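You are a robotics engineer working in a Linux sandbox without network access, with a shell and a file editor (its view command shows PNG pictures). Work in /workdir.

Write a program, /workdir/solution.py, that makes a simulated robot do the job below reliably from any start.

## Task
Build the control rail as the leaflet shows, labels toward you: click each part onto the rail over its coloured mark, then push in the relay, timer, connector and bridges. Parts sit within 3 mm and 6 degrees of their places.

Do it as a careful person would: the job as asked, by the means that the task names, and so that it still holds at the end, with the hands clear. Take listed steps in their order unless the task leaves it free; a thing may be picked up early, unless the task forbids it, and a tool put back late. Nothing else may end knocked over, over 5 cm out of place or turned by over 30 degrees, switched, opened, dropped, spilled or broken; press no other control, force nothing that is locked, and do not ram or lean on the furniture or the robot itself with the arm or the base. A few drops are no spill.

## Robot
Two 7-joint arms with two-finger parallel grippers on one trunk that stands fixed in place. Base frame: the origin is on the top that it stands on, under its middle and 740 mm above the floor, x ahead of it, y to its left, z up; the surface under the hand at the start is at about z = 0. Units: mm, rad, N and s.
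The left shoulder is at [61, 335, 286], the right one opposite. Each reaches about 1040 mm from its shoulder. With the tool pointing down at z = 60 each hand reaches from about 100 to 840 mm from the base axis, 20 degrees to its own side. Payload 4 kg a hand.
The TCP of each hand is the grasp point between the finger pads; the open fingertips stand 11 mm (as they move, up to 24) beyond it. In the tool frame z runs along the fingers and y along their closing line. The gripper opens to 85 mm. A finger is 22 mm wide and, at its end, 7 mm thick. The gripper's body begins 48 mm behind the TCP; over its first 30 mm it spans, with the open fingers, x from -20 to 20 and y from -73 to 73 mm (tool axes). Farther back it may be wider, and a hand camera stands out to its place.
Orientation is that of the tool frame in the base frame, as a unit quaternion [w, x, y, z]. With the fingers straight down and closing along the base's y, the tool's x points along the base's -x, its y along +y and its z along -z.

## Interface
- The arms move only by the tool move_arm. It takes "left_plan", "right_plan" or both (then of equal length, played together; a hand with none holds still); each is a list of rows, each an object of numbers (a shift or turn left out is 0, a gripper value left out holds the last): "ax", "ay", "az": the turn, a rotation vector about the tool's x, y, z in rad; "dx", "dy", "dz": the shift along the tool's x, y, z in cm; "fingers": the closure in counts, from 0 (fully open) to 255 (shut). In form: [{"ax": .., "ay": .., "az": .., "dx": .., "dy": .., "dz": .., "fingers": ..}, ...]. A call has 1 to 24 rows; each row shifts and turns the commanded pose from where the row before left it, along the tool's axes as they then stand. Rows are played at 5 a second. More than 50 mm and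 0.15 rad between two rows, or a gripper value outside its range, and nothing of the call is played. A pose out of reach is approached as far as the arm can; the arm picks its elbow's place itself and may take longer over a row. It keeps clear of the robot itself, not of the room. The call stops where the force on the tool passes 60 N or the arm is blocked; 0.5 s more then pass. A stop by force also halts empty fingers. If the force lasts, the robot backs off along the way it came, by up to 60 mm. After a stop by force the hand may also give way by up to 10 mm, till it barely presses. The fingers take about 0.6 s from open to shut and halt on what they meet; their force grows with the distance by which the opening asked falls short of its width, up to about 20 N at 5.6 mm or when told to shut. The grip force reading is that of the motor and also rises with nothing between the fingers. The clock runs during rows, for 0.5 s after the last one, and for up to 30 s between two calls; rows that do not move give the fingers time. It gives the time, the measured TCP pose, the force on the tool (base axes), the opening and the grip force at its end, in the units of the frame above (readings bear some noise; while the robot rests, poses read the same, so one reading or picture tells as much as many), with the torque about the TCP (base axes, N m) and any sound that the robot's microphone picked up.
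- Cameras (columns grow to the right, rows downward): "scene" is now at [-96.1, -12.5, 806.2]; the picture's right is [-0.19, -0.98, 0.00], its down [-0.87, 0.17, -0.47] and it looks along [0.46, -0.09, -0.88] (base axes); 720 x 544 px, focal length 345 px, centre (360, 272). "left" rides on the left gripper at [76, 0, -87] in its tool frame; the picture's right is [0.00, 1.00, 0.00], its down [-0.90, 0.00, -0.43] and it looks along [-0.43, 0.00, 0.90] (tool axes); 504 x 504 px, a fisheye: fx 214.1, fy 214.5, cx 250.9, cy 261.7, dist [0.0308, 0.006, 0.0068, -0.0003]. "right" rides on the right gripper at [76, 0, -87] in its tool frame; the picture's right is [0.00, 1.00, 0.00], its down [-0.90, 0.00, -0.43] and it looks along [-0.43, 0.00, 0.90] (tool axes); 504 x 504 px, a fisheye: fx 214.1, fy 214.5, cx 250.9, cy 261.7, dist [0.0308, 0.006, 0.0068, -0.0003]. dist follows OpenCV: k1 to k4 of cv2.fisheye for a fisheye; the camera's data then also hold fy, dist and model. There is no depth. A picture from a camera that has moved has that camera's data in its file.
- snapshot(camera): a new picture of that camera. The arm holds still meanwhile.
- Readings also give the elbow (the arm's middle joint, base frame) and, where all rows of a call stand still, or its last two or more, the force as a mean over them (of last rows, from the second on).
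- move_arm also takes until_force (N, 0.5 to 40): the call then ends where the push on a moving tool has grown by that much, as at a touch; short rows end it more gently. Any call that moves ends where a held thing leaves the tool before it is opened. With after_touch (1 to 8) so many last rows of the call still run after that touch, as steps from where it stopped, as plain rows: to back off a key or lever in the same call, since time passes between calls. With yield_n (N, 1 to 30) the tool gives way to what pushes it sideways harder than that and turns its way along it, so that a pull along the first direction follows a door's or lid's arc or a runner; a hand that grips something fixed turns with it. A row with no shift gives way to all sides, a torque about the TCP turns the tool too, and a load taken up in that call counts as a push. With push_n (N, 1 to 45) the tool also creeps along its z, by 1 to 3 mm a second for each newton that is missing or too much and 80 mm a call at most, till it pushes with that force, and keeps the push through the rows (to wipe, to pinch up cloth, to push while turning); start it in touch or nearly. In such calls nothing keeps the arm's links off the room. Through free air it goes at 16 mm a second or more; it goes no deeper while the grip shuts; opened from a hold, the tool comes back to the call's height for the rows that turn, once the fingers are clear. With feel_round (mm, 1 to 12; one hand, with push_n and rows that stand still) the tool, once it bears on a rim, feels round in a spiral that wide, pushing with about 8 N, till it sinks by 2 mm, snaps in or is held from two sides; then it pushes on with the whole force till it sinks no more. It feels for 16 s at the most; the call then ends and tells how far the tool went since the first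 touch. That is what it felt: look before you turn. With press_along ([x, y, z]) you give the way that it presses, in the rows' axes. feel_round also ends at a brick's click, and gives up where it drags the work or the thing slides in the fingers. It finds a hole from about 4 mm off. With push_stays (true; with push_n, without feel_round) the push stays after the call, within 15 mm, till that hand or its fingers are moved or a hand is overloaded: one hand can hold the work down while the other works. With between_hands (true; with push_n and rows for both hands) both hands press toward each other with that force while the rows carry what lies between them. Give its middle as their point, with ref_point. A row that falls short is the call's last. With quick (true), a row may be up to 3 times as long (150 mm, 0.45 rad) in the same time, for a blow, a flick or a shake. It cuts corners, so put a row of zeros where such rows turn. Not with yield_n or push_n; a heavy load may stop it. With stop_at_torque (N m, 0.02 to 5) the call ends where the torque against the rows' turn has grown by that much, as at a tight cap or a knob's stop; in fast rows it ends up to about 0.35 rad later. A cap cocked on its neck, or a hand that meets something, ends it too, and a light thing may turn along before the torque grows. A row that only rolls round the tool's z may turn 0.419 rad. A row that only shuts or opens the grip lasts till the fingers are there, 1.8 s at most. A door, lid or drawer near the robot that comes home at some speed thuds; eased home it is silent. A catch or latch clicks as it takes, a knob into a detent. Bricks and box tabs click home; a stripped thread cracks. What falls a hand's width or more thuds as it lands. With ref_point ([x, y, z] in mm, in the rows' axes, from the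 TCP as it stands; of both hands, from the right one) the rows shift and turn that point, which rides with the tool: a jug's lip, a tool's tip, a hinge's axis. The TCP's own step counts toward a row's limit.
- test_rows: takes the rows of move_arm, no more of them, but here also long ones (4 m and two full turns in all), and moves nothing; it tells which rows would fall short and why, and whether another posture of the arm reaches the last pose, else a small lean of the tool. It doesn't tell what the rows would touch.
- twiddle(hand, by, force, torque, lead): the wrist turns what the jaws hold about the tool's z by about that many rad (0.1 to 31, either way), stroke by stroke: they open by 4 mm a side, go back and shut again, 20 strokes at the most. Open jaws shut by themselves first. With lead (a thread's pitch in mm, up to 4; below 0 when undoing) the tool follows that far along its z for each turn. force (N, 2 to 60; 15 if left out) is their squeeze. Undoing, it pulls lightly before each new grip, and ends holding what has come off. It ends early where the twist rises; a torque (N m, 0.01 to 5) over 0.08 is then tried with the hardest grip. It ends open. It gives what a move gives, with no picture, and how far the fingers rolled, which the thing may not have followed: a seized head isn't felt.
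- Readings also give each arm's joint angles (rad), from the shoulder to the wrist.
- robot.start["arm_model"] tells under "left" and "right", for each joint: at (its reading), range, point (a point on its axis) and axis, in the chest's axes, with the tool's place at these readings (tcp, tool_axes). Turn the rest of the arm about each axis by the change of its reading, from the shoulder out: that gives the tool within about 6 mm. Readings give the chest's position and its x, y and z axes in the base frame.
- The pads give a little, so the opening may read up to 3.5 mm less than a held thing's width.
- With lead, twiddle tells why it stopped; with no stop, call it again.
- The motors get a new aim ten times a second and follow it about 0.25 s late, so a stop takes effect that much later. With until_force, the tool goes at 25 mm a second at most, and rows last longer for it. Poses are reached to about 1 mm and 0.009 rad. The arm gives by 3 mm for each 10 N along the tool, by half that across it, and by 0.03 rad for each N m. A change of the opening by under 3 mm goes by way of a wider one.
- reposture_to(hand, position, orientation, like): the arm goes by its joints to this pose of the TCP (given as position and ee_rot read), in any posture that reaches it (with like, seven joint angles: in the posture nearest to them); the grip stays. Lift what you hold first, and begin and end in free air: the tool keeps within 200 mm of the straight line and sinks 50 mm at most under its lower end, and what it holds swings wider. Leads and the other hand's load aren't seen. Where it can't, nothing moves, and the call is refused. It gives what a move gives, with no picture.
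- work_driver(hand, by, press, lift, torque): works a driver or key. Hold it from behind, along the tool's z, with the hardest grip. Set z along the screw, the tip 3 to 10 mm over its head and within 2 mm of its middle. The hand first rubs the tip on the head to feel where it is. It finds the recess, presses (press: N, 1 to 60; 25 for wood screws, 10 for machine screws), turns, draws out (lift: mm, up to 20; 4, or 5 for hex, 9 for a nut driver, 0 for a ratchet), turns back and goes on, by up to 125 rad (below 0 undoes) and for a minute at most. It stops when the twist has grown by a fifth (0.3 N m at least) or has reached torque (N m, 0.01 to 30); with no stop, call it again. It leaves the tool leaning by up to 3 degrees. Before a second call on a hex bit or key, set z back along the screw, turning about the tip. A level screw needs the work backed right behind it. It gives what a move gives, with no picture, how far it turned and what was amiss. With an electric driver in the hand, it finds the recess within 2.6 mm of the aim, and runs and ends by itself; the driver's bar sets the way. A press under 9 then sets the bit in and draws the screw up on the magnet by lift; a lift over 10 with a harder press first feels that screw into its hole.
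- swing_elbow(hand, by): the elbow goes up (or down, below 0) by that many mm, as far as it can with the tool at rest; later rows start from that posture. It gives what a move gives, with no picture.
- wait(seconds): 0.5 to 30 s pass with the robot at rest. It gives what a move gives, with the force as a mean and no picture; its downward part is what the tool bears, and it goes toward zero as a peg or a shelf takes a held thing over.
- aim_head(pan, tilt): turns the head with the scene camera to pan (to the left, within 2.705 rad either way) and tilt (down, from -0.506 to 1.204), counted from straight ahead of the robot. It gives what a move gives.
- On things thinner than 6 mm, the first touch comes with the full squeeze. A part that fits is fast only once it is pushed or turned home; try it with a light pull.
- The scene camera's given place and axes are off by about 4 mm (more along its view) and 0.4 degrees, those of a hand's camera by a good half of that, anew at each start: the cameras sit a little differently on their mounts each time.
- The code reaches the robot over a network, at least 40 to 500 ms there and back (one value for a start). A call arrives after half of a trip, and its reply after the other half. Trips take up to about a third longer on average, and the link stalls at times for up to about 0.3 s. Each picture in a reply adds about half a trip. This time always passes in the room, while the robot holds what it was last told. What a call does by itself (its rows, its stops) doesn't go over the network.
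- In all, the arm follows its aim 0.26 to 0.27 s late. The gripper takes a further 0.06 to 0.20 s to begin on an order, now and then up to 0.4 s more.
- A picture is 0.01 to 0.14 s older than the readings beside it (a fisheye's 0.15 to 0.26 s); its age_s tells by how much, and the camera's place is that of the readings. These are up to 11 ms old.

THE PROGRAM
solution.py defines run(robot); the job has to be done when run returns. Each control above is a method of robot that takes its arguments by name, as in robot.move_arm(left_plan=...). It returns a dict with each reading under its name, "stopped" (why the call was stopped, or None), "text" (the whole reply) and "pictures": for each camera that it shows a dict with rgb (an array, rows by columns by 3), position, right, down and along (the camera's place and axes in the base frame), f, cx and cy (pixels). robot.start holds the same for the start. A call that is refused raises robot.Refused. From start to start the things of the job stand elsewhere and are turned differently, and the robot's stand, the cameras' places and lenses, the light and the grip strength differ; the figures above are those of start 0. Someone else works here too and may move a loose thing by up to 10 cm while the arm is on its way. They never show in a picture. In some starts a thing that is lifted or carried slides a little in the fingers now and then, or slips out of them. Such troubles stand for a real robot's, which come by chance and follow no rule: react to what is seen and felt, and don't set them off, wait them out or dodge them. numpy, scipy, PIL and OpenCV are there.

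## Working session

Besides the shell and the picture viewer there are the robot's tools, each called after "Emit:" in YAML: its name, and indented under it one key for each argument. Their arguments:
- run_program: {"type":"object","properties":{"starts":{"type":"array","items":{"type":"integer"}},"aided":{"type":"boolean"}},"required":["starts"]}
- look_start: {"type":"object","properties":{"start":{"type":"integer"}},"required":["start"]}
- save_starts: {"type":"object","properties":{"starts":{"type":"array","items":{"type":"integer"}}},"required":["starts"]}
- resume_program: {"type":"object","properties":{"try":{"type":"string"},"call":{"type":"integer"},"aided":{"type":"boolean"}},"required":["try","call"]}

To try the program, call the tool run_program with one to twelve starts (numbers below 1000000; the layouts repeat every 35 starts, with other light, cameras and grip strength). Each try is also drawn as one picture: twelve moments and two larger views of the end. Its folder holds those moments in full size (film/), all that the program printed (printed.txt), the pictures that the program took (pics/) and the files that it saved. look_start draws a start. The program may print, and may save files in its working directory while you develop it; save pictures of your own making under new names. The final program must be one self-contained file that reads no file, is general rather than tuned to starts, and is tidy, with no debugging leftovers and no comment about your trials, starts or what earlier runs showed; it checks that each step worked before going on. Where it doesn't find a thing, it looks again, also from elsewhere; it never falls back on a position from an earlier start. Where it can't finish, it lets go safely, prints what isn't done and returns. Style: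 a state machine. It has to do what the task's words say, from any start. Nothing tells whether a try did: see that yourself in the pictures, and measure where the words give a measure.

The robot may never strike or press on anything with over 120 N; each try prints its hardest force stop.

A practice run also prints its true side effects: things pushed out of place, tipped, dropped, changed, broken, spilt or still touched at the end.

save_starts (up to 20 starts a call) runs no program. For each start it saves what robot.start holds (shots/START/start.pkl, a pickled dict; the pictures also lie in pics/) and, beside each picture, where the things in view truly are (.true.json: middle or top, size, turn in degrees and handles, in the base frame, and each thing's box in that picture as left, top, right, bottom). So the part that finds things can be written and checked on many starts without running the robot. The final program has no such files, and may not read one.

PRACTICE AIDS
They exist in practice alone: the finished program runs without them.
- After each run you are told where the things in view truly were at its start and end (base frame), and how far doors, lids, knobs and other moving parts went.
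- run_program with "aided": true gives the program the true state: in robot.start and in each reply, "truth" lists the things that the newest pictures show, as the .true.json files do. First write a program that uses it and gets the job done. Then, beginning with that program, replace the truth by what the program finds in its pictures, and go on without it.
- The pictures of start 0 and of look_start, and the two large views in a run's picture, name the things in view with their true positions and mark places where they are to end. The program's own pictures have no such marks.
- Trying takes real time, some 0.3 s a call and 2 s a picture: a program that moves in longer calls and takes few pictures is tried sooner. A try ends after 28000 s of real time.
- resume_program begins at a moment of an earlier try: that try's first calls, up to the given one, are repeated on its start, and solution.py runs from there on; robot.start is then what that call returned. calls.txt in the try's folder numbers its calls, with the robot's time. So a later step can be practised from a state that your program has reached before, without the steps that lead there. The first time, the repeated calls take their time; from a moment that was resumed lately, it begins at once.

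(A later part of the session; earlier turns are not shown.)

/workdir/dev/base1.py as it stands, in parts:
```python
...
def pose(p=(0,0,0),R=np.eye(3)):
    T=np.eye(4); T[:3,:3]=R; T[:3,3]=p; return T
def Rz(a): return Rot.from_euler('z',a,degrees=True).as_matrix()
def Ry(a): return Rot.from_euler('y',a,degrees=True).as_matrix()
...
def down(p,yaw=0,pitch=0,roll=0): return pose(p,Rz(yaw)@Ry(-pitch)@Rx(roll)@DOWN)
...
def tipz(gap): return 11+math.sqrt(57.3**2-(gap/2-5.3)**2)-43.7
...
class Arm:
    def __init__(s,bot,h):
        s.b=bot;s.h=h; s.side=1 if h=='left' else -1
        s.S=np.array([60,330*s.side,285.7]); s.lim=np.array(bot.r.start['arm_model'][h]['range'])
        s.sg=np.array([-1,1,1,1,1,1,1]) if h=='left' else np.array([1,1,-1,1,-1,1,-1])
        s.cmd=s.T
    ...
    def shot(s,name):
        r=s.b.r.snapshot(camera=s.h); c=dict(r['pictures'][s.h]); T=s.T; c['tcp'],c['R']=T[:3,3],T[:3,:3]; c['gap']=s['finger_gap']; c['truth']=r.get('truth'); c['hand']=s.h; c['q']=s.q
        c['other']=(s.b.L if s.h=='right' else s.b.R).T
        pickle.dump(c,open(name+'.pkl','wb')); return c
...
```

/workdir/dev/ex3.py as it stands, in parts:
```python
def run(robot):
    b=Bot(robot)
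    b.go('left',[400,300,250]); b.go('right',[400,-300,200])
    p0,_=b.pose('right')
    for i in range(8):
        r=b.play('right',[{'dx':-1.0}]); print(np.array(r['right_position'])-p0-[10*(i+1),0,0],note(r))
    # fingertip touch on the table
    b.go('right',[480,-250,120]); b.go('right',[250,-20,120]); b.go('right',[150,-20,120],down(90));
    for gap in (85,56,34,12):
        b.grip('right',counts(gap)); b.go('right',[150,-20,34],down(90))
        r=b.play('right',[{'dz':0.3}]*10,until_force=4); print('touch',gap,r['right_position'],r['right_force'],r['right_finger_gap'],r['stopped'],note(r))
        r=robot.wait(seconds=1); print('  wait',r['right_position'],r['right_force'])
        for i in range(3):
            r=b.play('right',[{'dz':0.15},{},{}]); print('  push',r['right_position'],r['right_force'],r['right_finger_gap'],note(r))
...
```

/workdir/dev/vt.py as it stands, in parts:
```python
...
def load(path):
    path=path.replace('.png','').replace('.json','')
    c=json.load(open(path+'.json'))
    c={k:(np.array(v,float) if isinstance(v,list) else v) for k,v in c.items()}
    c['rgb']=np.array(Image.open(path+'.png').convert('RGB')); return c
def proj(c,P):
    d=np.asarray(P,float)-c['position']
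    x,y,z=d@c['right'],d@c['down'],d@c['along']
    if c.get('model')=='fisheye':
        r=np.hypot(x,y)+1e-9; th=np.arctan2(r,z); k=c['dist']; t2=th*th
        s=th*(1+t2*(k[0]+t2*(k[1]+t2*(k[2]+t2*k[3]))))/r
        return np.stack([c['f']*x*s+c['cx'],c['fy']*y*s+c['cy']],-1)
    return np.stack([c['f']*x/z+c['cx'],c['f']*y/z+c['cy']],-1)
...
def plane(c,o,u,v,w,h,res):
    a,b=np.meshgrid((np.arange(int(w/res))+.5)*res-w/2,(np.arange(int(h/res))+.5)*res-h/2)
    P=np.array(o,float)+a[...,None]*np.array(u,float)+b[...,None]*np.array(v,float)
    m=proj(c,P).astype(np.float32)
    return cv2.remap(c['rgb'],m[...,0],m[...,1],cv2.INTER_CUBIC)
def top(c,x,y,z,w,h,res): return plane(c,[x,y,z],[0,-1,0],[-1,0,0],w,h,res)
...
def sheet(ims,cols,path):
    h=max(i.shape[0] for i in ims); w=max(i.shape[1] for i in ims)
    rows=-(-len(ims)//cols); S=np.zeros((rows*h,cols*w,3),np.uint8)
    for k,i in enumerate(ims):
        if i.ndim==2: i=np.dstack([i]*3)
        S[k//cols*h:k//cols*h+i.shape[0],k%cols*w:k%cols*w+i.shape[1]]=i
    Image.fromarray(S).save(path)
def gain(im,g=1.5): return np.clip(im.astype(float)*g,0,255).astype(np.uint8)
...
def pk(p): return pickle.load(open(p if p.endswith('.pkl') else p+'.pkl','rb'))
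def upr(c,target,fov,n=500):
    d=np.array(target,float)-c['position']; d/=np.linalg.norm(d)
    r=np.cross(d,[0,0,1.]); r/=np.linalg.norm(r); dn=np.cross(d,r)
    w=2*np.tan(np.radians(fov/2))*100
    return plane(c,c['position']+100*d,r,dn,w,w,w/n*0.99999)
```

```bash
cd /workdir/dev; cat > /tmp/a.py <<'E'
import sys; sys.path.insert(0,'/workdir/dev')
from vt import *
ims=[]
for s in [0,2,3,4,10,13,23,26,31]:
    c=load('/workdir/shots/%d/pics/000_scene'%s); im=c['rgb'].copy(); cv2.putText(im,str(s),(5,20),0,.7,(255,0,0),2); ims.append(im)
sheet(ims,3,'/workdir/v/a.png')
import pickle
for s in range(35):
    d=pickle.load(open('/workdir/shots/%d/start.pkl'%s,'rb'))
    print(s,d['left_position'],d['right_position'],np.round(d['right_elbow']),np.round(d['left_elbow']),d['head pan, tilt'],np.round(d['pictures']['scene']['f']),d['left_ee_rot'],d['right_ee_rot'])
print(d.keys()); print(d['arm_model']['right']['range'])
E
python3 /tmp/a.py | sed 's/\. / /g; s/  */ /g'
```

```text
0 [448.9, 100.3, 296.0] [458.1, -292.9, 315.4] [ 222 -506 630.] [214 298 672.] [-0.192, 1.079] 345.0 [0.0, 0.0, 1.0, 0.0] [0.0, 0.0, 1.0, 0.0]
1 [435.4, 147.8, 291.0] [496.3, -221.7, 297.7] [ 257 -427 646.] [207 350 678.] [-0.103, 1.143] 333.0 [0.0, 0.0, 1.0, 0.0] [0.001, 0.0, 1.0, 0.001]
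2 [503.4, 295.4, 270.4] [452.9, -78.5, 349.2] [ 210 -277 675.] [250 476 633.] [0.026, 1.129] 343.0 [0.001, 0.0, 1.0, 0.0] [0.0, 0.0, 1.0, 0.0]
3 [371.6, 270.7, 316.2] [445.3, -114.1, 274.6] [ 224 -319 673.] [191 530 635.] [-0.096, 1.077] 358.0 [0.0, 0.0, 1.0, 0.0] [0.0, 0.0, 1.0, 0.0]
4 [421.8, 427.5, 332.4] [375.8, -14.6, 341.7] [ 164 -239 686.] [153 274 694.] [0.258, 1.054] 363.0 [0.001, 0.0, 1.0, 0.0] [0.0, 0.0, 1.0, 0.0]
5 [374.9, 30.7, 271.7] [465.2, -498.1, 348.4] [ 219 -304 674.] [169 245 686.] [-0.271, 1.103] 346.0 [0.0, 0.0, 1.0, 0.0] [0.0, 0.0, 1.0, 0.0]
6 [374.8, 30.7, 271.5] [505.0, -413.0, 294.5] [ 247 -240 652.] [200 273 680.] [-0.188, 1.089] 306.0 [0.0, 0.0, 1.0, 0.0] [0.001, -0.001, 1.0, 0.0]
7 [538.0, 76.0, 287.5] [462.4, -477.3, 344.3] [ 210 -295 678.] [294 275 630.] [-0.211, 1.096] 366.0 [0.0, 0.0, 1.0, 0.0] [0.0, 0.0, 1.0, 0.0]
8 [372.0, -56.6, 342.0] [426.3, -591.3, 347.7] [ 196 -378 682.] [181 188 664.] [-0.321, 1.127] 330.0 [0.0, 0.0, 1.0, 0.0] [0.0, 0.0, 1.0, 0.0]
9 [505.7, 444.7, 255.5] [373.7, -43.6, 293.4] [ 165 -261 686.] [269 254 643.] [-0.141, 1.107] 301.0 [0.0, 0.0, 1.0, 0.0] [0.0, 0.0, 1.0, 0.0]
10 [493.7, 300.1, 321.3] [450.1, -94.2, 302.1] [ 224 -302 676.] [215 447 660.] [-0.031, 1.1] 325.0 [0.001, -0.001, 1.0, 0.0] [0.0, 0.0, 1.0, 0.0]
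11 [539.7, 64.5, 301.4] [467.2, -417.8, 268.3] [ 212 -261 670.] [298 264 628.] [-0.288, 1.143] 364.0 [0.0, -0.001, 1.0, 0.0] [0.0, 0.0, 1.0, 0.001]
12 [433.7, 153.1, 251.3] [483.0, -249.3, 252.0] [ 243 -434 649.] [211 342 679.] [-0.201, 1.201] 321.0 [0.0, 0.0, 1.0, 0.0] [0.0, 0.0, 1.0, 0.0]
13 [414.6, 198.4, 302.3] [436.6, -144.4, 307.4] [ 193 -335 686.] [145 338 699.] [-0.12, 1.086] 339.0 [0.0, 0.0, 1.0, 0.0] [0.0, 0.0, 1.0, 0.0]
14 [428.9, 166.0, 329.7] [499.0, -215.6, 298.7] [ 250 -404 656.] [174 345 688.] [0.209, 1.059] 345.0 [0.0, 0.0, 1.0, 0.0] [0.0, 0.0, 1.0, 0.0]
15 [407.2, 213.9, 273.3] [441.0, -130.5, 274.9] [ 220 -332 676.] [206 443 664.] [0.003, 1.201] 291.0 [0.001, 0.0, 1.0, 0.0] [0.0, 0.0, 1.0, 0.0]
16 [435.0, 149.0, 304.1] [467.3, -277.5, 258.9] [ 246 -493 625.] [200 346 681.] [-0.258, 1.201] 276.0 [0.0, 0.0, 1.0, 0.0] [0.001, 0.0, 1.0, 0.0]
17 [444.7, 116.1, 281.0] [463.0, -378.0, 262.4] [ 193 -259 679.] [224 321 675.] [-0.278, 1.065] 334.0 [0.0, 0.0, 1.0, 0.0] [0.0, -0.001, 1.0, 0.0]
18 [356.6, 701.7, 261.6] [449.8, -95.0, 266.5] [ 231 -301 669.] [201 446 664.] [0.318, 1.178] 330.0 [0.0, 0.0, 1.0, 0.0] [0.0, 0.0, 1.0, 0.0]
19 [375.5, -14.3, 244.1] [525.0, -440.0, 302.5] [ 268 -262 647.] [189 210 669.] [-0.237, 1.201] 353.0 [0.0, 0.0, 1.0, 0.0] [0.001, -0.001, 1.0, 0.0]
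20 [376.1, 2.3, 255.5] [418.6, -449.2, 319.1] [ 151 -302 695.] [181 224 675.] [-0.316, 1.122] 351.0 [0.0, 0.0, 1.0, 0.0] [0.0, 0.0, 1.0, 0.0]
21 [407.8, 212.2, 323.3] [432.1, -158.4, 277.8] [ 201 -348 683.] [211 455 658.] [-0.077, 1.201] 276.0 [0.0, -0.001, 1.0, 0.001] [0.001, 0.0, 1.0, -0.001]
22 [543.1, 22.5, 329.3] [382.3, -385.8, 331.6] [ 139 -589 606.] [304 222 614.] [-0.143, 1.201] 325.0 [0.0, 0.0, 1.0, 0.0] [0.0, 0.0, 1.0, 0.0]
23 [540.1, -58.4, 311.9] [384.2, -456.8, 315.4] [ 110 -328 705.] [320 160 569.] [-0.246, 1.108] 354.0 [0.0, 0.0, 1.0, 0.0] [0.0, 0.0, 1.0, 0.0]
24 [423.6, 179.0, 301.1] [425.8, -173.4, 306.5] [ 181 -359 689.] [170 354 692.] [-0.15, 1.108] 274.0 [0.0, 0.0, 1.0, 0.0] [0.0, 0.0, 1.0, 0.0]
25 [368.4, 75.9, 350.8] [464.3, -282.4, 263.4] [ 254 -515 604.] [146 293 693.] [-0.185, 1.201] 289.0 [0.0, 0.0, 1.0, 0.0] [0.0, 0.0, 1.0, 0.0]
26 [422.4, 181.6, 349.2] [408.4, -211.6, 341.9] [ 173 -418 684.] [150 337 697.] [-0.274, 1.072] 321.0 [0.0, 0.0, 1.0, 0.0] [0.0, 0.0, 1.0, 0.0]
27 [419.4, 188.8, 342.2] [481.3, -252.2, 248.9] [ 249 -437 649.] [149 341 699.] [-0.152, 1.136] 268.0 [0.0, 0.0, 1.0, 0.0] [0.0, 0.0, 1.0, 0.0]
28 [542.7, -29.5, 296.1] [436.0, -613.3, 268.4] [ 210 -413 672.] [308 178 593.] [-0.281, 1.115] 302.0 [0.0, 0.0, 1.0, 0.0] [0.0, 0.0, 1.0, 0.0]
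29 [540.1, 61.2, 350.7] [486.2, -520.3, 292.3] [ 237 -338 667.] [286 241 628.] [-0.302, 1.026] 364.0 [0.0, 0.0, 1.0, 0.0] [0.0, 0.0, 1.0, 0.0]
30 [393.2, 542.8, 301.3] [372.9, 50.5, 267.3] [ 188 -189 662.] [158 350 694.] [0.421, 1.185] 358.0 [0.0, 0.0, 1.0, 0.0] [0.0, 0.0, 1.0, 0.0]
31 [467.9, 276.4, 243.2] [435.7, -146.8, 253.4] [ 216 -341 679.] [238 474 637.] [0.347, 1.026] 273.0 [0.001, -0.001, 1.0, 0.0] [0.0, 0.0, 1.0, 0.0]
32 [488.1, 239.5, 283.4] [428.4, -167.4, 306.5] [ 190 -357 685.] [270 462 626.] [0.056, 1.07] 313.0 [0.0, -0.001, 1.0, 0.0] [0.0, 0.0, 1.0, 0.0]
33 [495.8, 314.5, 299.4] [447.8, -104.8, 295.3] [ 220 -313 674.] [237 491 632.] [-0.079, 1.201] 273.0 [0.001, 0.0, 1.0, 0.0] [0.001, 0.0, 1.0, 0.0]
34 [452.6, 300.7, 345.4] [444.8, -116.9, 255.7] [ 228 -316 671.] [180 451 671.] [-0.033, 1.004] 290.0 [0.001, -0.001, 1.0, 0.0] [0.001, 0.0, 1.0, 0.001]
dict_keys(['stopped', 'text', 'time', 'left_position', 'left_ee_rot', 'left_force', 'left_torque', 'left_finger_gap', 'left_grip_force', 'left_joint angles', 'left_elbow', 'right_position', 'right_ee_rot', 'right_force', 'right_torque', 'right_finger_gap', 'right_grip_force', 'right_joint angles', 'right_elbow', 'chest position', 'chest axes', 'head pan, tilt', 'pictures', 'arm_model'])
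[[-3.05433, 3.05433], [-2.19911, 2.19911], [-3.05433, 3.05433], [0.03491, 2.53073], [-3.05433, 3.05433], [-2.04204, 2.04204], [-3.05433, 3.05433]]
```

View /workdir/v/a.png

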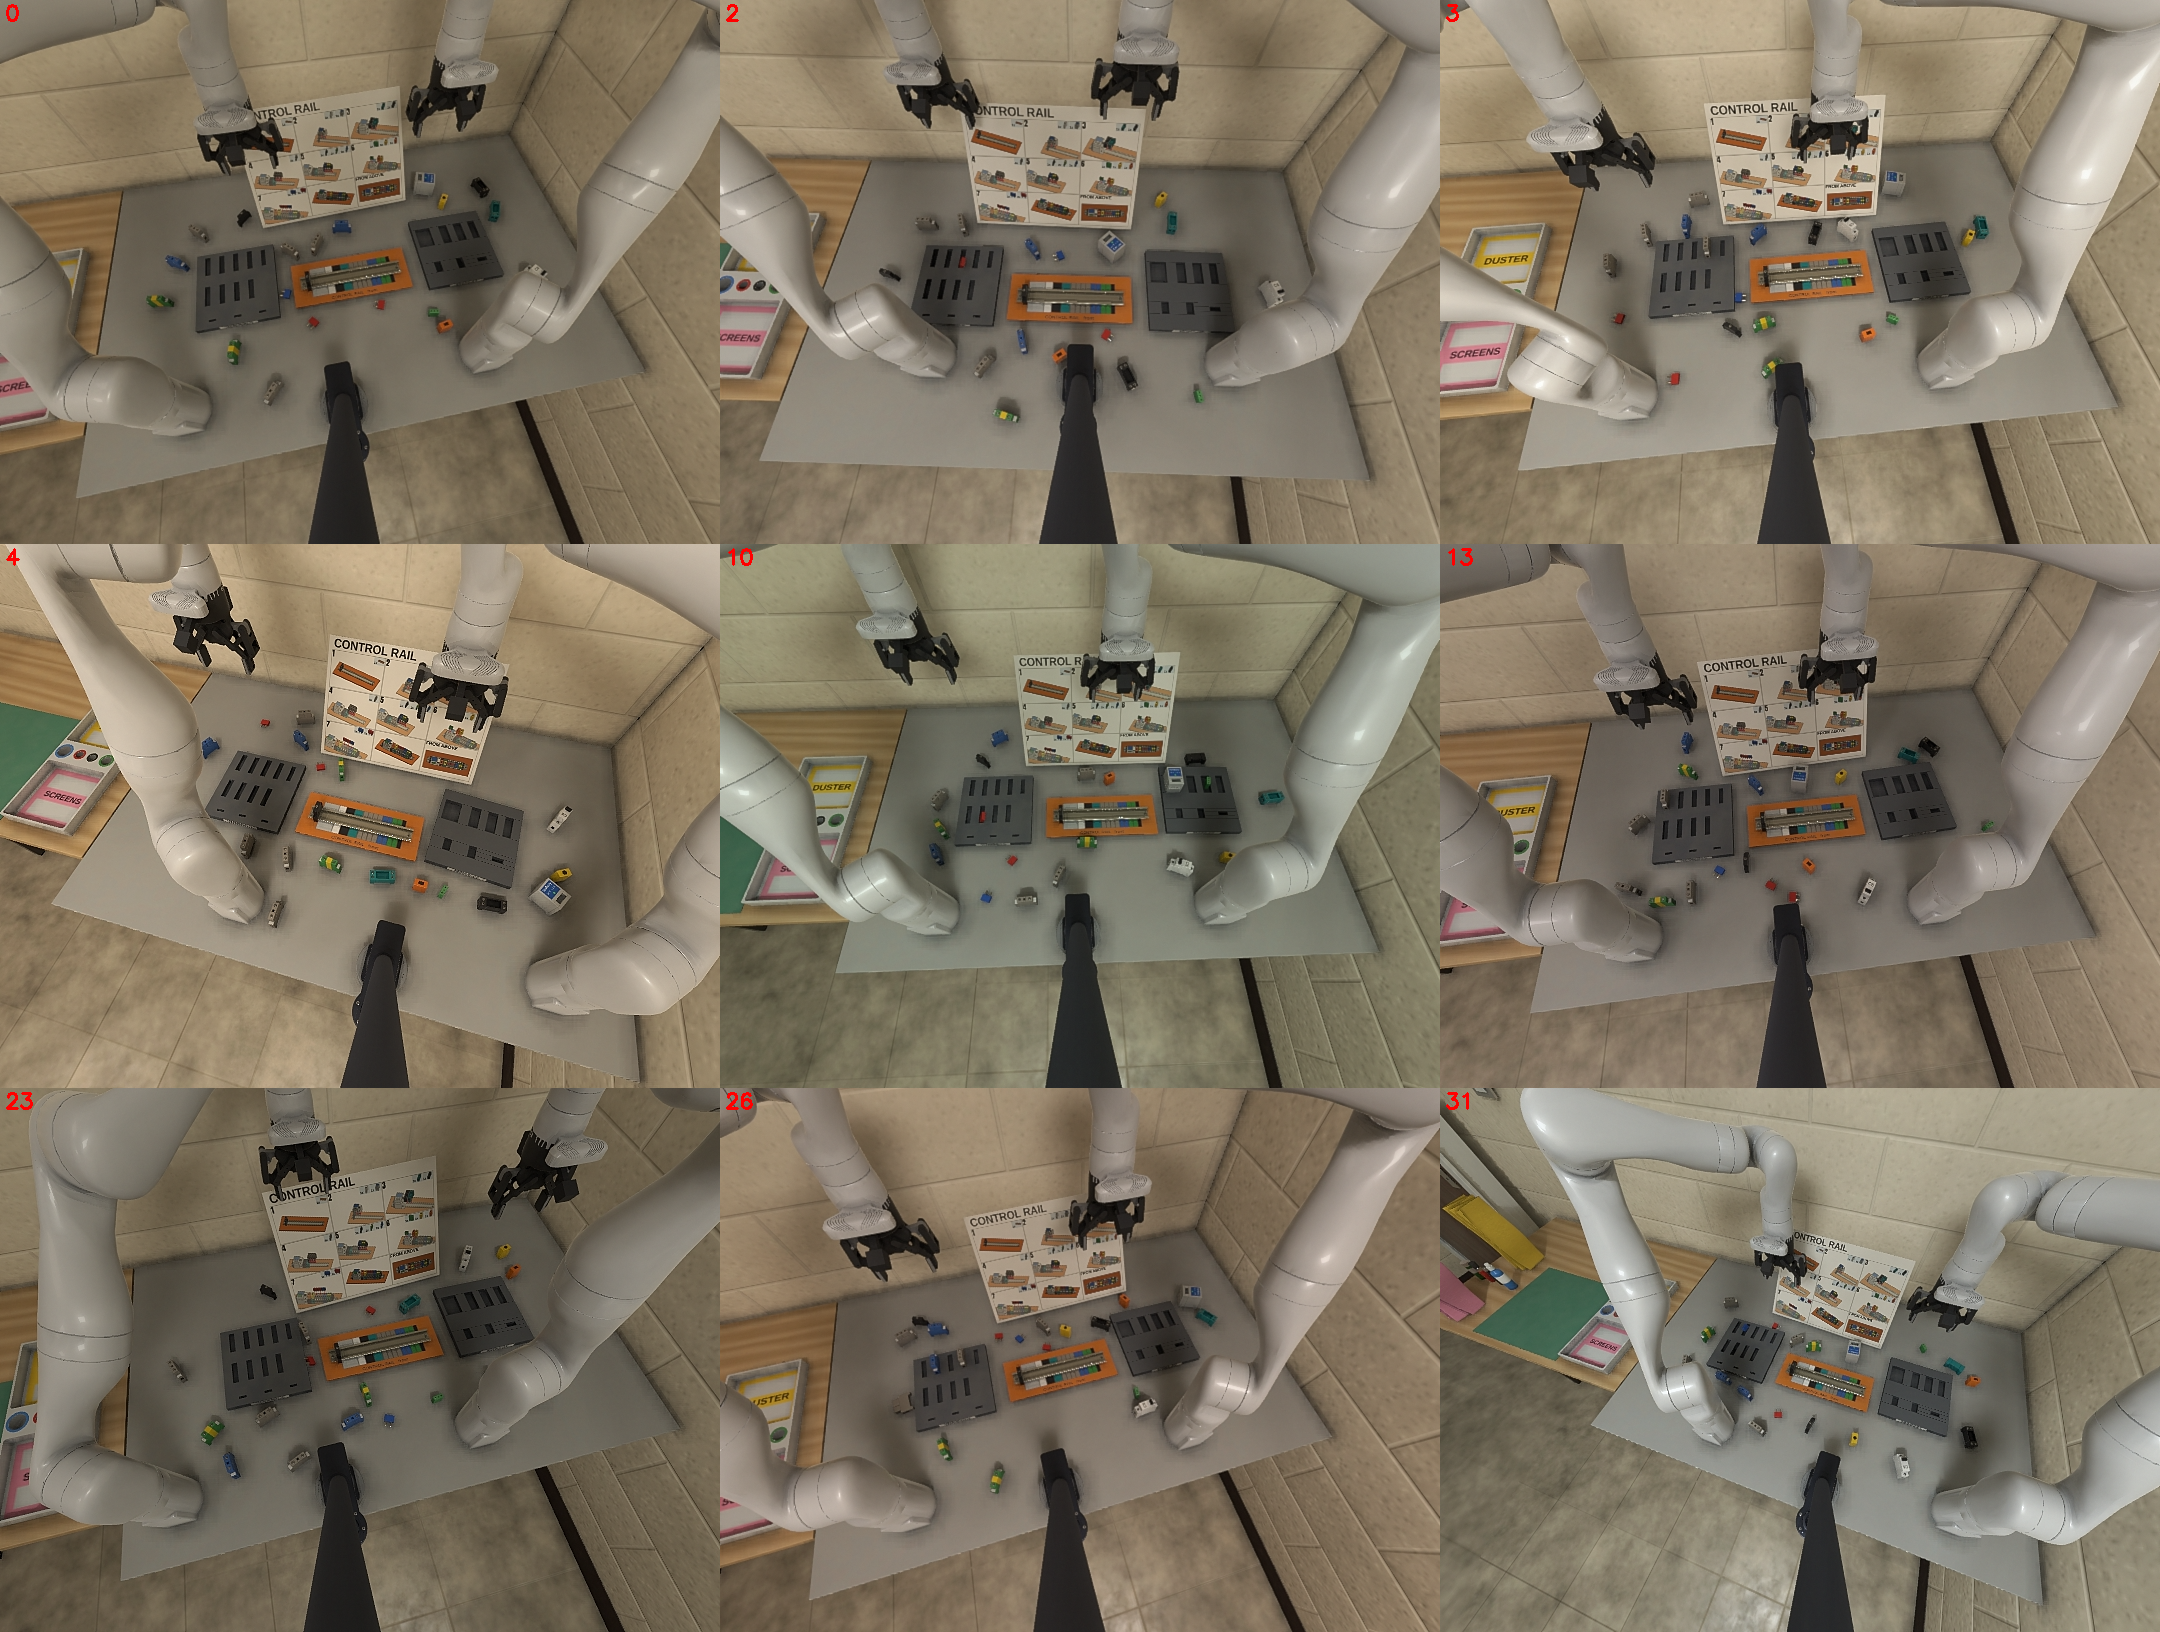

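```bash
cd /workdir/dev; cat > room0.py <<'E'
from vt import *
import pickle
def truths(s):
    T={}
    for c in ['scene','left','right']:
        for t in json.load(open(f'/workdir/shots/{s}/pics/000_{c}.true.json'))['things']: T[(t['name'],tuple(t['centre']))]=t
    return list(T.values())
def samp(c,P,im):
    m=proj(c,P).astype(np.float32); sh=m.shape[:-1]; m=m.reshape(-1,sh[-1],2)
    return cv2.remap(im,m[...,0],m[...,1],cv2.INTER_LINEAR,borderValue=(np.nan,)*4).reshape(sh+im.shape[2:])
def room(c):
    im=np.log(cv2.GaussianBlur(c['rgb'].astype(np.float32),(0,0),.8)+4)
    g=np.stack(np.meshgrid(np.arange(-50,450,10.),np.arange(-250,400,10.),[0]),-1).reshape(50,-1,3)
    t=np.nanmedian(samp(c,g,im).reshape(-1,3),0); im=im-t
    Y=np.clip((im[...,0]-im[...,2])/.18,0,1); Y[im[...,0]-im[...,2]>.55]=0
    def line(Y,n0,ds,ts,angs,box=None):
        best=[]
        for a in angs:
            n=np.array([np.cos(a+n0),np.sin(a+n0),0]); u=np.array([-n[1],n[0],0])
            S=samp(c,ds[:,None,None]*n+ts[None,:,None]*u,Y); D=np.nan_to_num((S[6:]+S[5:-1]+S[4:-2]-S[:-6]-S[1:-5]-S[2:-4])/3)
            if box: D=cv2.blur(D,(box,1),borderType=cv2.BORDER_CONSTANT); i,j=np.unravel_index(D.argmax(),D.shape); best.append((D[i,j],np.degrees(a),ds[i+3],ts[j]))
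            else: i=D.mean(1).argmax(); best.append((D.mean(1)[i],np.degrees(a),ds[i+3]))
        return max(best)
    A=np.radians(np.arange(-15,15.1,1))
    r=line(Y,-np.pi/2,np.arange(400,1000,4.),np.arange(-150,700,10.),A)
    b=line(Y,0,np.arange(520,950,4.),np.arange(-800,700,10.),A)
    B=np.clip(im.mean(2)/.3,0,1)*np.clip((im[...,0]-im[...,2])/.06,0,1)
    l=line(B,0,np.arange(330,b[2]-60,3.),np.arange(-600,600,10.),A,42)
    return r,b,l
if __name__=='__main__':
  ims=[]
  for s in range(35):
    c=load('/workdir/shots/%d/pics/000_scene'%s); r,b,l=room(c)
    P=np.array([t['centre'] for t in truths(s)]); 
    nr=np.array([np.cos(np.radians(r[1]-90)),np.sin(np.radians(r[1]-90)),0]); nb=np.array([np.cos(np.radians(b[1])),np.sin(np.radians(b[1])),0])
    im=top(c,300,0,11,700,1000,2).astype(int); m=(im[...,0]>1.5*im[...,1])&(im[...,1]>1.5*im[...,2])
    n,L,st,_=cv2.connectedComponentsWithStats(cv2.dilate(m.astype(np.uint8),np.ones((3,3)))); k=1+st[1:,4].argmax(); v,u=np.nonzero((L==k)&m); R=cv2.minAreaRect(np.c_[300+500-2*v-1,350-2*u-1].astype(np.float32))
    print(s,'R %.2f %d %d  B %.2f %d %d  L %.2f %d %d %d'%(r+b+l),' parts to R %d B %d'%(r[2]-(P@nr).max(),b[2]-(P@nb).max()),' board %d %d  %d %d  %.0f'%(R[0]+R[1]+((R[2]+45)%90-45,)))
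E
python3 room0.py
```

```text
0 R 0.36 1 696  B 0.15 5 788  L 0.22 5 537 -100  parts to R 164 B 224  board 315 -66  123 301  1
1 R 0.26 1 700  B 0.21 0 740  L 0.21 1 594 -170  parts to R 148 B 99  board 302 -74  120 296  1
2 R 0.26 0 588  B 0.21 -4 664  L 0.29 -2 528 100  parts to R 127 B 213  board 206 35  300 122  0
3 R 0.20 0 696  B 0.16 -1 764  L 0.13 -2 624 -60  parts to R 153 B 189  board 319 -71  300 120  0
4 R 0.23 0 500  B 0.13 -2 644  L 0.13 2 534 70  parts to R 160 B 51  board 319 127  304 124  0
5 R 0.25 0 800  B 0.19 -1 532  L 0.09 4 444 380  parts to R 174 B -7  board 291 -172  302 164  0
6 R 0.35 0 772  B 0.16 4 600  L 0.15 4 498 -200  parts to R 165 B 36  board 311 -161  300 122  -0
7 R 0.30 0 796  B 0.23 3 756  L 0.22 6 483 -350  parts to R 182 B 179  board 306 -175  304 122  0
8 R 0.31 1 792  B 0.17 1 744  L 0.23 1 630 -110  parts to R 178 B 197  board 314 -165  122 302  1
9 R 0.23 0 700  B 0.14 1 744  L 0.16 5 516 -110  parts to R 144 B 210  board 311 -77  300 124  0
10 R 0.22 0 692  B 0.22 0 744  L 0.21 0 606 -90  parts to R 137 B 161  board 309 -70  294 120  0
11 R 0.32 -1 800  B 0.19 0 736  L 0.17 -1 627 -120  parts to R 164 B 165  board 304 -179  303 123  -0
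12 R 0.32 0 704  B 0.16 -12 848  L 0.20 5 534 -180  parts to R 190 B 316  board 319 -71  121 299  0
13 R 0.25 0 688  B 0.16 -1 756  L 0.18 2 606 -110  parts to R 219 B 159  board 308 -69  300 122  0
14 R 0.33 0 604  B 0.16 4 772  L 0.18 7 516 -40  parts to R 285 B 129  board 307 25  300 120  0
15 R 0.28 0 692  B 0.17 1 748  L 0.28 -4 624 -70  parts to R 166 B 155  board 318 -72  124 300  0
16 R 0.31 1 648  B 0.15 3 768  L 0.19 -14 576 260  parts to R 132 B 192  board 310 -18  298 122  0
17 R 0.24 1 692  B 0.17 -4 768  L 0.21 1 615 -40  parts to R 139 B 271  board 302 -68  302 122  0
18 R 0.33 1 504  B 0.13 -14 748  L 0.18 -14 552 290  parts to R 193 B 180  board 297 123  122 300  0
19 R 0.34 0 796  B 0.24 1 732  L 0.18 3 549 -360  parts to R 296 B 238  board 302 -176  298 118  0
20 R 0.31 1 796  B 0.16 5 768  L 0.13 0 546 -170  parts to R 126 B 243  board 310 -171  123 302  1
21 R 0.28 1 588  B 0.22 0 744  L 0.14 -1 600 -30  parts to R 229 B 154  board 314 32  121 295  0
22 R 0.44 1 796  B 0.18 3 740  L 0.23 0 618 -250  parts to R 325 B 199  board 280 -173  300 170  0
23 R 0.39 0 788  B 0.25 1 748  L 0.24 7 537 -310  parts to R 303 B 202  board 310 -170  302 122  0
24 R 0.33 0 712  B 0.15 -4 784  L 0.20 -3 525 -60  parts to R 182 B 254  board 311 -83  123 299  0
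25 R 0.38 1 696  B 0.19 -5 788  L 0.20 0 522 -30  parts to R 131 B 228  board 308 -67  122 300  0
26 R 0.32 0 692  B 0.16 -14 816  L 0.20 -4 744 390  parts to R 150 B 263  board 313 -72  127 299  1
27 R 0.36 0 696  B 0.18 0 748  L 0.27 -2 513 -30  parts to R 124 B 227  board 313 -73  119 295  0
28 R 0.34 0 788  B 0.20 -5 796  L 0.21 1 513 -190  parts to R 438 B 195  board 309 -169  119 299  0
29 R 0.29 1 792  B 0.19 -5 784  L 0.17 -8 714 410  parts to R 256 B 178  board 306 -169  121 299  0
30 R 0.36 1 452  B 0.16 0 684  L 0.25 -1 549 180  parts to R 165 B 184  board 251 174  122 301  1
31 R 0.31 1 548  B 0.15 -4 776  L 0.19 -1 528 170  parts to R 177 B 250  board 313 86  122 302  1
32 R 0.27 1 644  B 0.15 9 644  L 0.19 4 522 -20  parts to R 193 B 45  board 305 -21  296 120  0
33 R 0.21 0 688  B 0.17 -5 788  L 0.22 -6 717 440  parts to R 201 B 277  board 305 -71  296 124  0
34 R 0.25 0 696  B 0.17 0 748  L 0.21 -1 615 -90  parts to R 328 B 196  board 312 -76  298 122  0
```

```bash
cd /workdir/dev; cat > /tmp/a.py <<'E'
import sys; sys.path.insert(0,'/workdir/dev')
from room0 import *
ims=[]
for s in [0,5,12,26]:
    c=load('/workdir/shots/%d/pics/000_scene'%s); t=top(c,330,-100,0,1700,1200,3); ims.append(t)
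    im=np.log(cv2.GaussianBlur(t.astype(np.float32),(0,0),.8)+4); m=np.median(im[150:300,120:350].reshape(-1,3),0); im-=m
    ims.append(np.clip(100+(im[...,0]-im[...,2])*400,0,255).astype(np.uint8)); ims.append(np.clip(100+im.mean(2)*200,0,255).astype(np.uint8))
sheet(ims,3,'/workdir/v/a.png')
E
python3 /tmp/a.py
```

```text
(no output)
```

View /workdir/v/a.png

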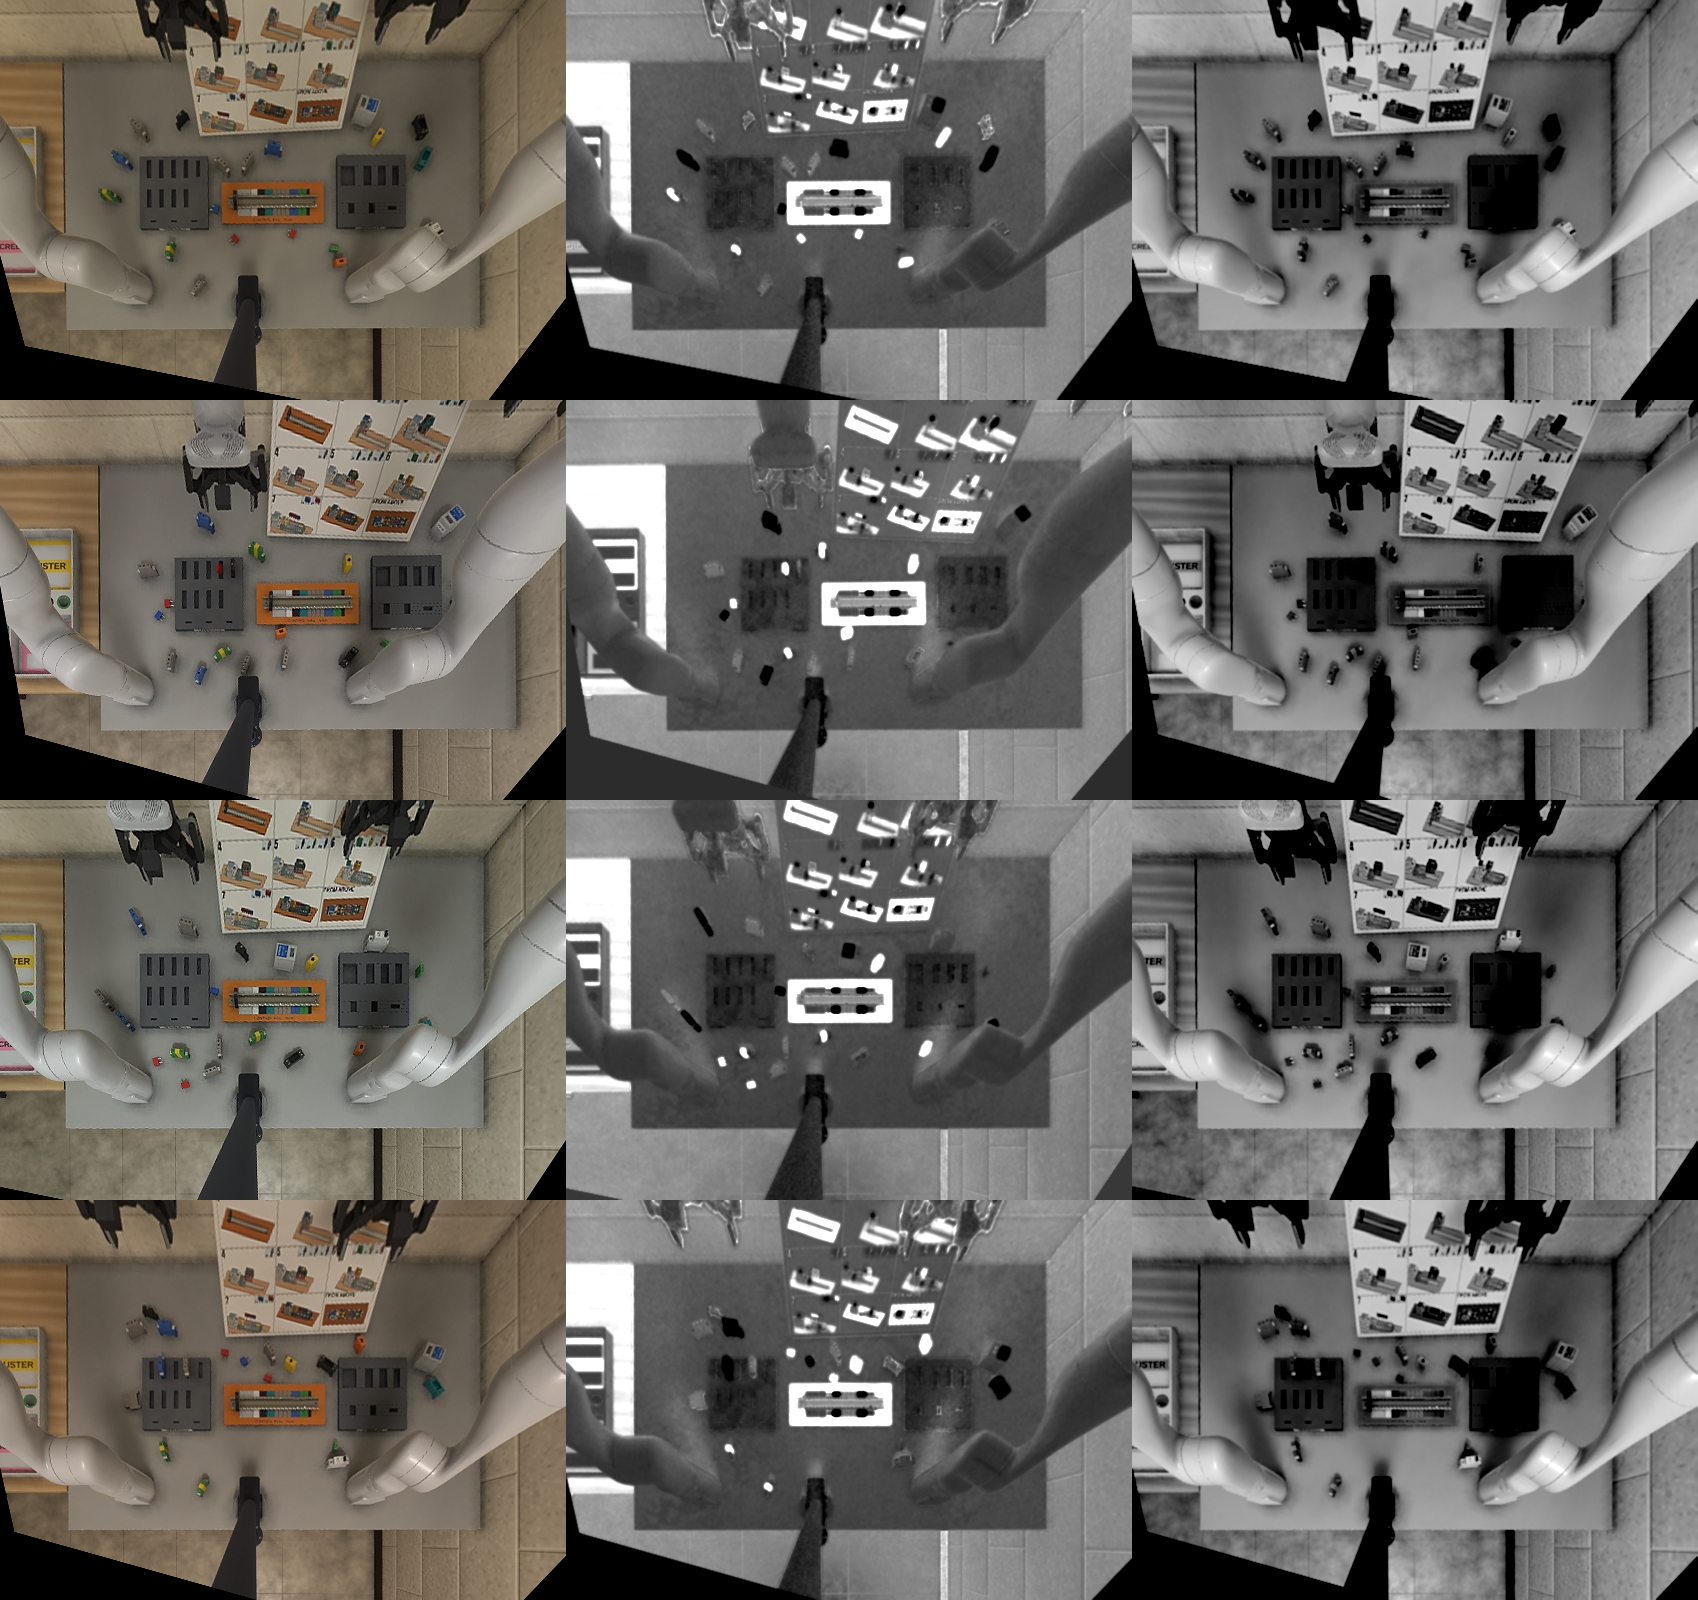

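```bash
cd /workdir/dev; cat > /tmp/a.py <<'E'
import sys; sys.path.insert(0,'/workdir/dev')
from vt import *
from base1 import *
def fk(q,side):
    sg=np.array([-1,1,1,1,1,1,1]) if side>0 else np.array([1,1,-1,1,-1,1,-1]); a=np.degrees(q*sg)
    U=Rz(a[0])@Ry(a[1])@Rz(a[2]); F=U@Ry(a[3]); R=F@Rz(a[4])@Ry(a[5])@Rz(a[6])@np.diag([-1,-1,1.])
    E=np.array([60,330*side,285.7])+420.8*U[:,2]; W=E+314.4*F[:,2]; return W+309.5*R[:,2],R
def gb(g):
    t=tipz(g); B=[]
    for s in(1,-1):
        for x,y0,y1,z0,z1 in [(11,g/2,g/2+8,t-38,t),(8,g/2+8,g/2+15,t-26,t-10),(14,g/2+1,g/2+22,t-42,t-26),(19.5,g/2,g/2+32,t-60,t-38),(19.5,5,max(70,g/2+32),-95,t-60)]:
            B.append(([-x,min(s*y0,s*y1),z0],[x,max(s*y0,s*y1),z1]))
    B+=[([-38,-43,-140],[38,43,-66]),([55,-18,-120],[95,18,-80]),([30,-46,-178],[80,46,-140]),([-45,-45,-310],[45,45,-140])]
    return B
def draw(im,c,T,B,k,o,col=(255,0,0)):
    for lo,hi in B:
        V=np.array([[(lo,hi)[i>>a&1][a] for a in range(3)] for i in range(8)],float)@T[:3,:3].T+T[:3,3]
        for i in range(8):
            for a in range(3):
                if not i>>a&1:
                    p=(proj(c,np.linspace(V[i],V[i|1<<a],8))+.5-o)*k-.5; cv2.polylines(im,[(p*16).astype(np.int32)],False,col,1,cv2.LINE_AA,4)
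def crop(c,P,w,k):
    o=np.round(proj(c,P)-w/2).astype(int); M=np.float32([[k,0,(.5-o[0])*k-.5],[0,k,(.5-o[1])*k-.5]])
    return gain(cv2.warpAffine(c['rgb'],M,(w*k,w*k),flags=cv2.INTER_CUBIC),1.8),o
ims=[]
e='/workdir/runs/008_start70/'
for n,g in(('ho_0',23),('ho_3r',9)):
    c=pk(e+n); T=c['other']; im,o=crop(c,T[:3,3]-40*T[:3,2],280,2); draw(im,c,T,gb(g),2,o); ims.append(im[::-1,::-1])
import pickle
d=pickle.load(open('/workdir/shots/23/start.pkl','rb')); c=load('/workdir/shots/23/pics/000_scene'); T=down(d['right_position']); im,o=crop(c,T[:3,3]-90*T[:3,2],140,4); draw(im,c,T,gb(85),4,o); ims.append(im)
for n in('mast_0','mast_1'):
    c=pk('/workdir/runs/008_start0/'+n); im,o=crop(c,[0,0,200],560,1); draw(im,c,np.eye(4),[([-35,-35,0],[35,35,300]),([10,280,0],[110,380,330]),([10,-380,0],[110,-280,330])],1,o); ims.append(im[::-1,::-1])
c=pk(e+'br_over'); im,o=crop(c,c['tcp'],560,1); draw(im,c,pose(c['tcp'],c['R']),gb(c['gap'])[:11],1,o); ims.append(im[::-1,::-1])
sheet(ims,3,'/workdir/v/a.png')
print(open('/workdir/runs/008_start0/printed.txt').read().split('\n')[13])
q0=pk('/workdir/runs/008_start0/timer_2')['q']; print(q0,fk(q0,-1)[0],pk('/workdir/runs/008_start0/timer_2')['tcp'])
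E
python3 /tmp/a.py
```

```text
    like [-0.41  0.28  0.    2.42  2.88  0.29  0.17] got [-0.29  0.42  0.01  2.12  1.34  0.9  -0.25] E [ 167.6  -376.89  689.8 ] [221.5, -384.2, 668.7]
[-0.41  0.92  0.09  1.6  -0.71  1.31 -0.47] [ 482.35 -343.09   76.  ] [ 483.8 -342.6   75.4]
```

View /workdir/v/a.png

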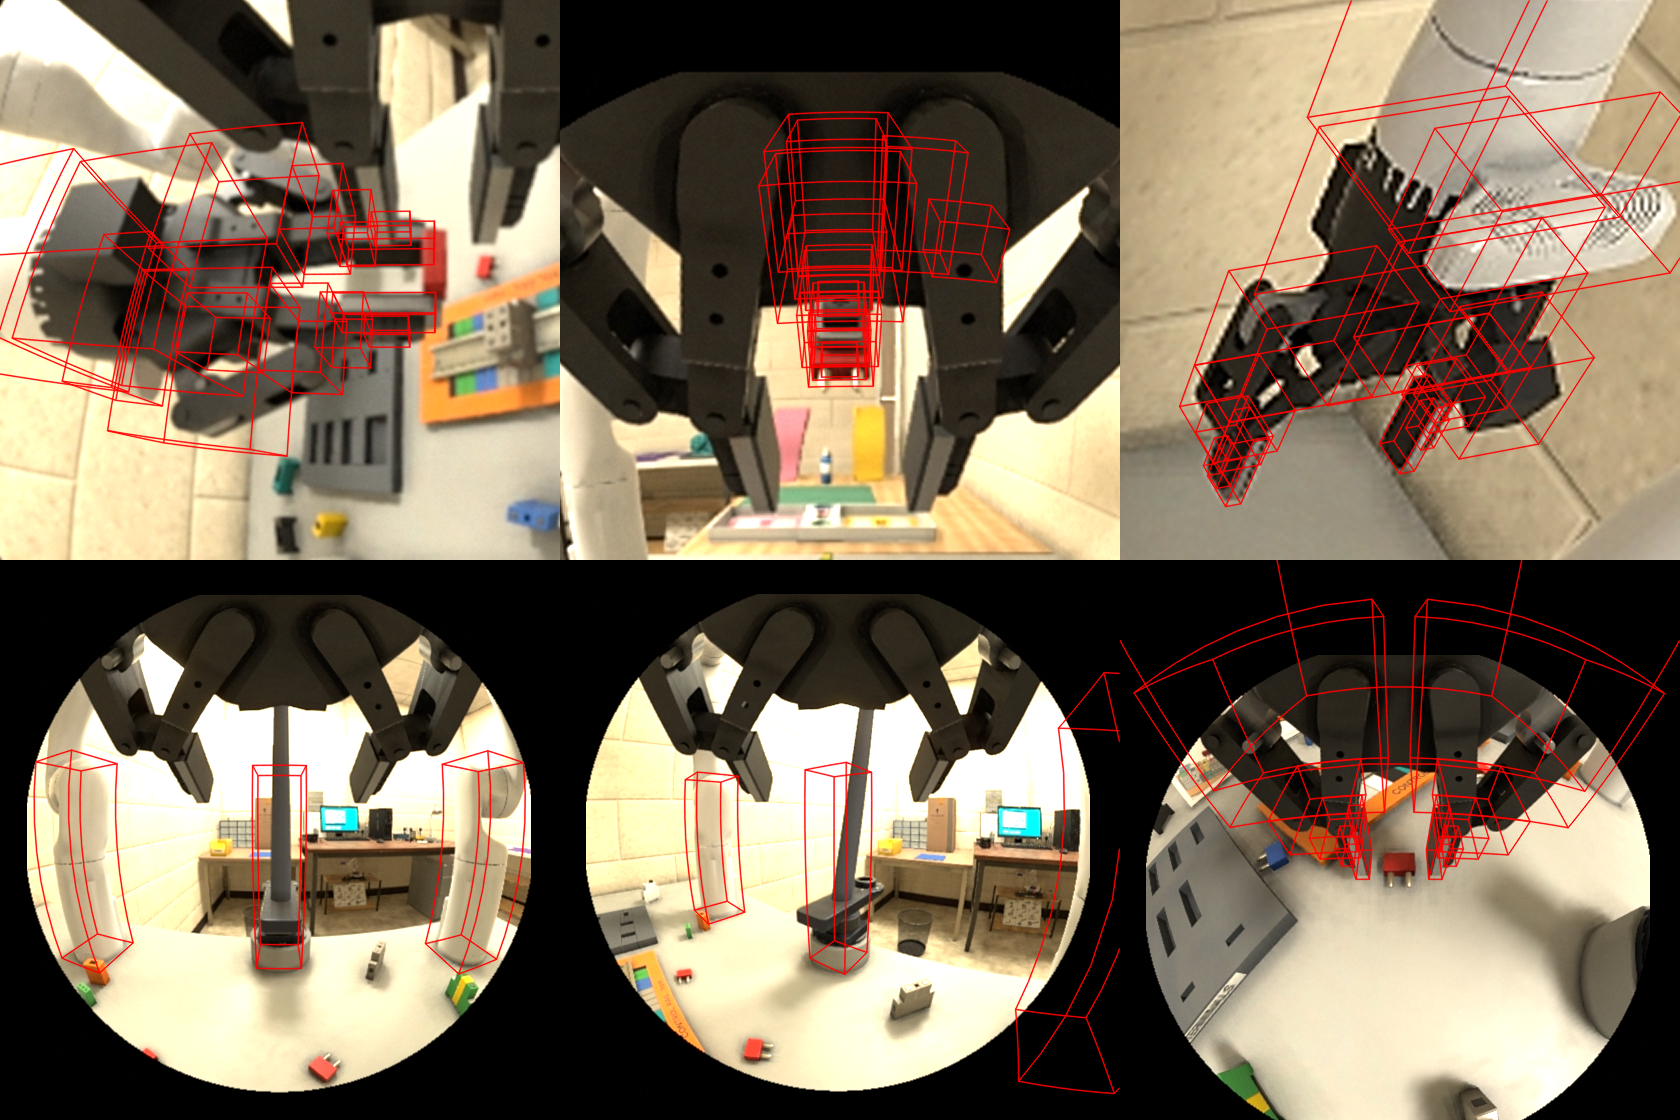

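```bash
cd /workdir/dev; cat > /tmp/a.py <<'E'
import sys; sys.path.insert(0,'/workdir/dev')
from vt import *
from base1 import *
def grid(im,w,h,res,step):
    im=im.copy()
    for a in np.arange(-(w//2//step)*step,w/2,step):
        x=int((a+w/2)/res); im[:,x]=im[:,x]//2+np.uint8([127 if a==0 else 0,0 if a==0 else 90,0])
    for a in np.arange(-(h//2//step)*step,h/2,step):
        x=int((a+h/2)/res); im[x]=im[x]//2+np.uint8([127 if a==0 else 0,0 if a==0 else 90,0])
    return im
if __name__=='__main__':
  d='/workdir/runs/008_start0/'
  ims=[grid(gain(plane(pk(d+'mast_1'),[0,y,150],[-1,0,0],[0,0,-1],360,360,.8),1.5),360,360,.8,50) for y in (25,0)]
  ims.append(grid(gain(plane(pk(d+'mast_0'),[x,0,150],[0,1,0],[0,0,-1],360,360,.8),1.5),360,360,.8,50) if (x:=75) else 0)
  for n,t,f in [('psu_top',[559,-338,56],40),('psu_held0',None,60),('psu_s1',None,40)]:
    c=pk('/workdir/runs/006_start0/'+n); 
    if t is None: t=c['tcp']+c['R'][:,2]*30 if 'held' in n else c['other'][:3,3]+c['other'][:3,2]*30 if 'other' in c else c['position']+c['along']
    ims.append(gain(upr(c,t,f,450),1.3))
  sheet(ims,3,'/workdir/v/a.png')
E
python3 /tmp/a.py; cp /tmp/a.py /tmp/g.py; ls /workdir/runs/006_start0 /workdir/runs/004_start0/pics /workdir/runs/007_start0| tr '\n' ' '
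```

```text
/workdir/runs/004_start0/pics: 000_left.json 000_left.png 000_right.json 000_right.png 000_scene.json 000_scene.png 004_right.json 004_right.png 006_right.json 006_right.png 008_right.json 008_right.png 011_right.json 011_right.png 013_right.json 013_right.png 015_right.json 015_right.png 018_right.json 018_right.png 021_right.json 021_right.png 024_right.json 024_right.png 026_right.json 026_right.png 028_right.json 028_right.png 031_right.json 031_right.png 035_right.json 035_right.png 040_right.json 040_right.png 045_right.json 045_right.png 050_right.json 050_right.png 055_right.json 055_right.png 058_right.json 058_right.png 061_right.json 061_right.png 063_right.json 063_right.png 065_right.json 065_right.png 068_right.json 068_right.png 070_right.json 070_right.png 072_right.json 072_right.png  /workdir/runs/006_start0: black_held0.pkl black_held1.pkl black_s0.pkl black_s1.pkl black_s2.pkl black_s3.pkl black_s4.pkl black_s5.pkl black_top.pkl breaker_held0.pkl breaker_held1.pkl breaker_s0.pkl breaker_s1.pkl breaker_s2.pkl breaker_s3.pkl breaker_s4.pkl breaker_s5.pkl breaker_top.pkl calls.txt film film.png grey_held0.pkl grey_held1.pkl grey_s0.pkl grey_s1.pkl grey_s2.pkl grey_s3.pkl grey_s4.pkl grey_s5.pkl grey_top.pkl pics printed.txt psu_held0.pkl psu_held1.pkl psu_s0.pkl psu_s1.pkl psu_s2.pkl psu_s3.pkl psu_s4.pkl psu_s5.pkl psu_top.pkl solution.py teal_held0.pkl teal_held1.pkl teal_s0.pkl teal_s1.pkl teal_s2.pkl teal_s3.pkl teal_s4.pkl teal_s5.pkl teal_top.pkl  /workdir/runs/007_start0: b1_hover.pkl b1_in.pkl calls.txt end.pkl film film.png g1_hover.pkl g1_in.pkl g2_hover.pkl g2_in.pkl pics printed.txt psu_hover.pkl psu_in.pkl solution.py 
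```

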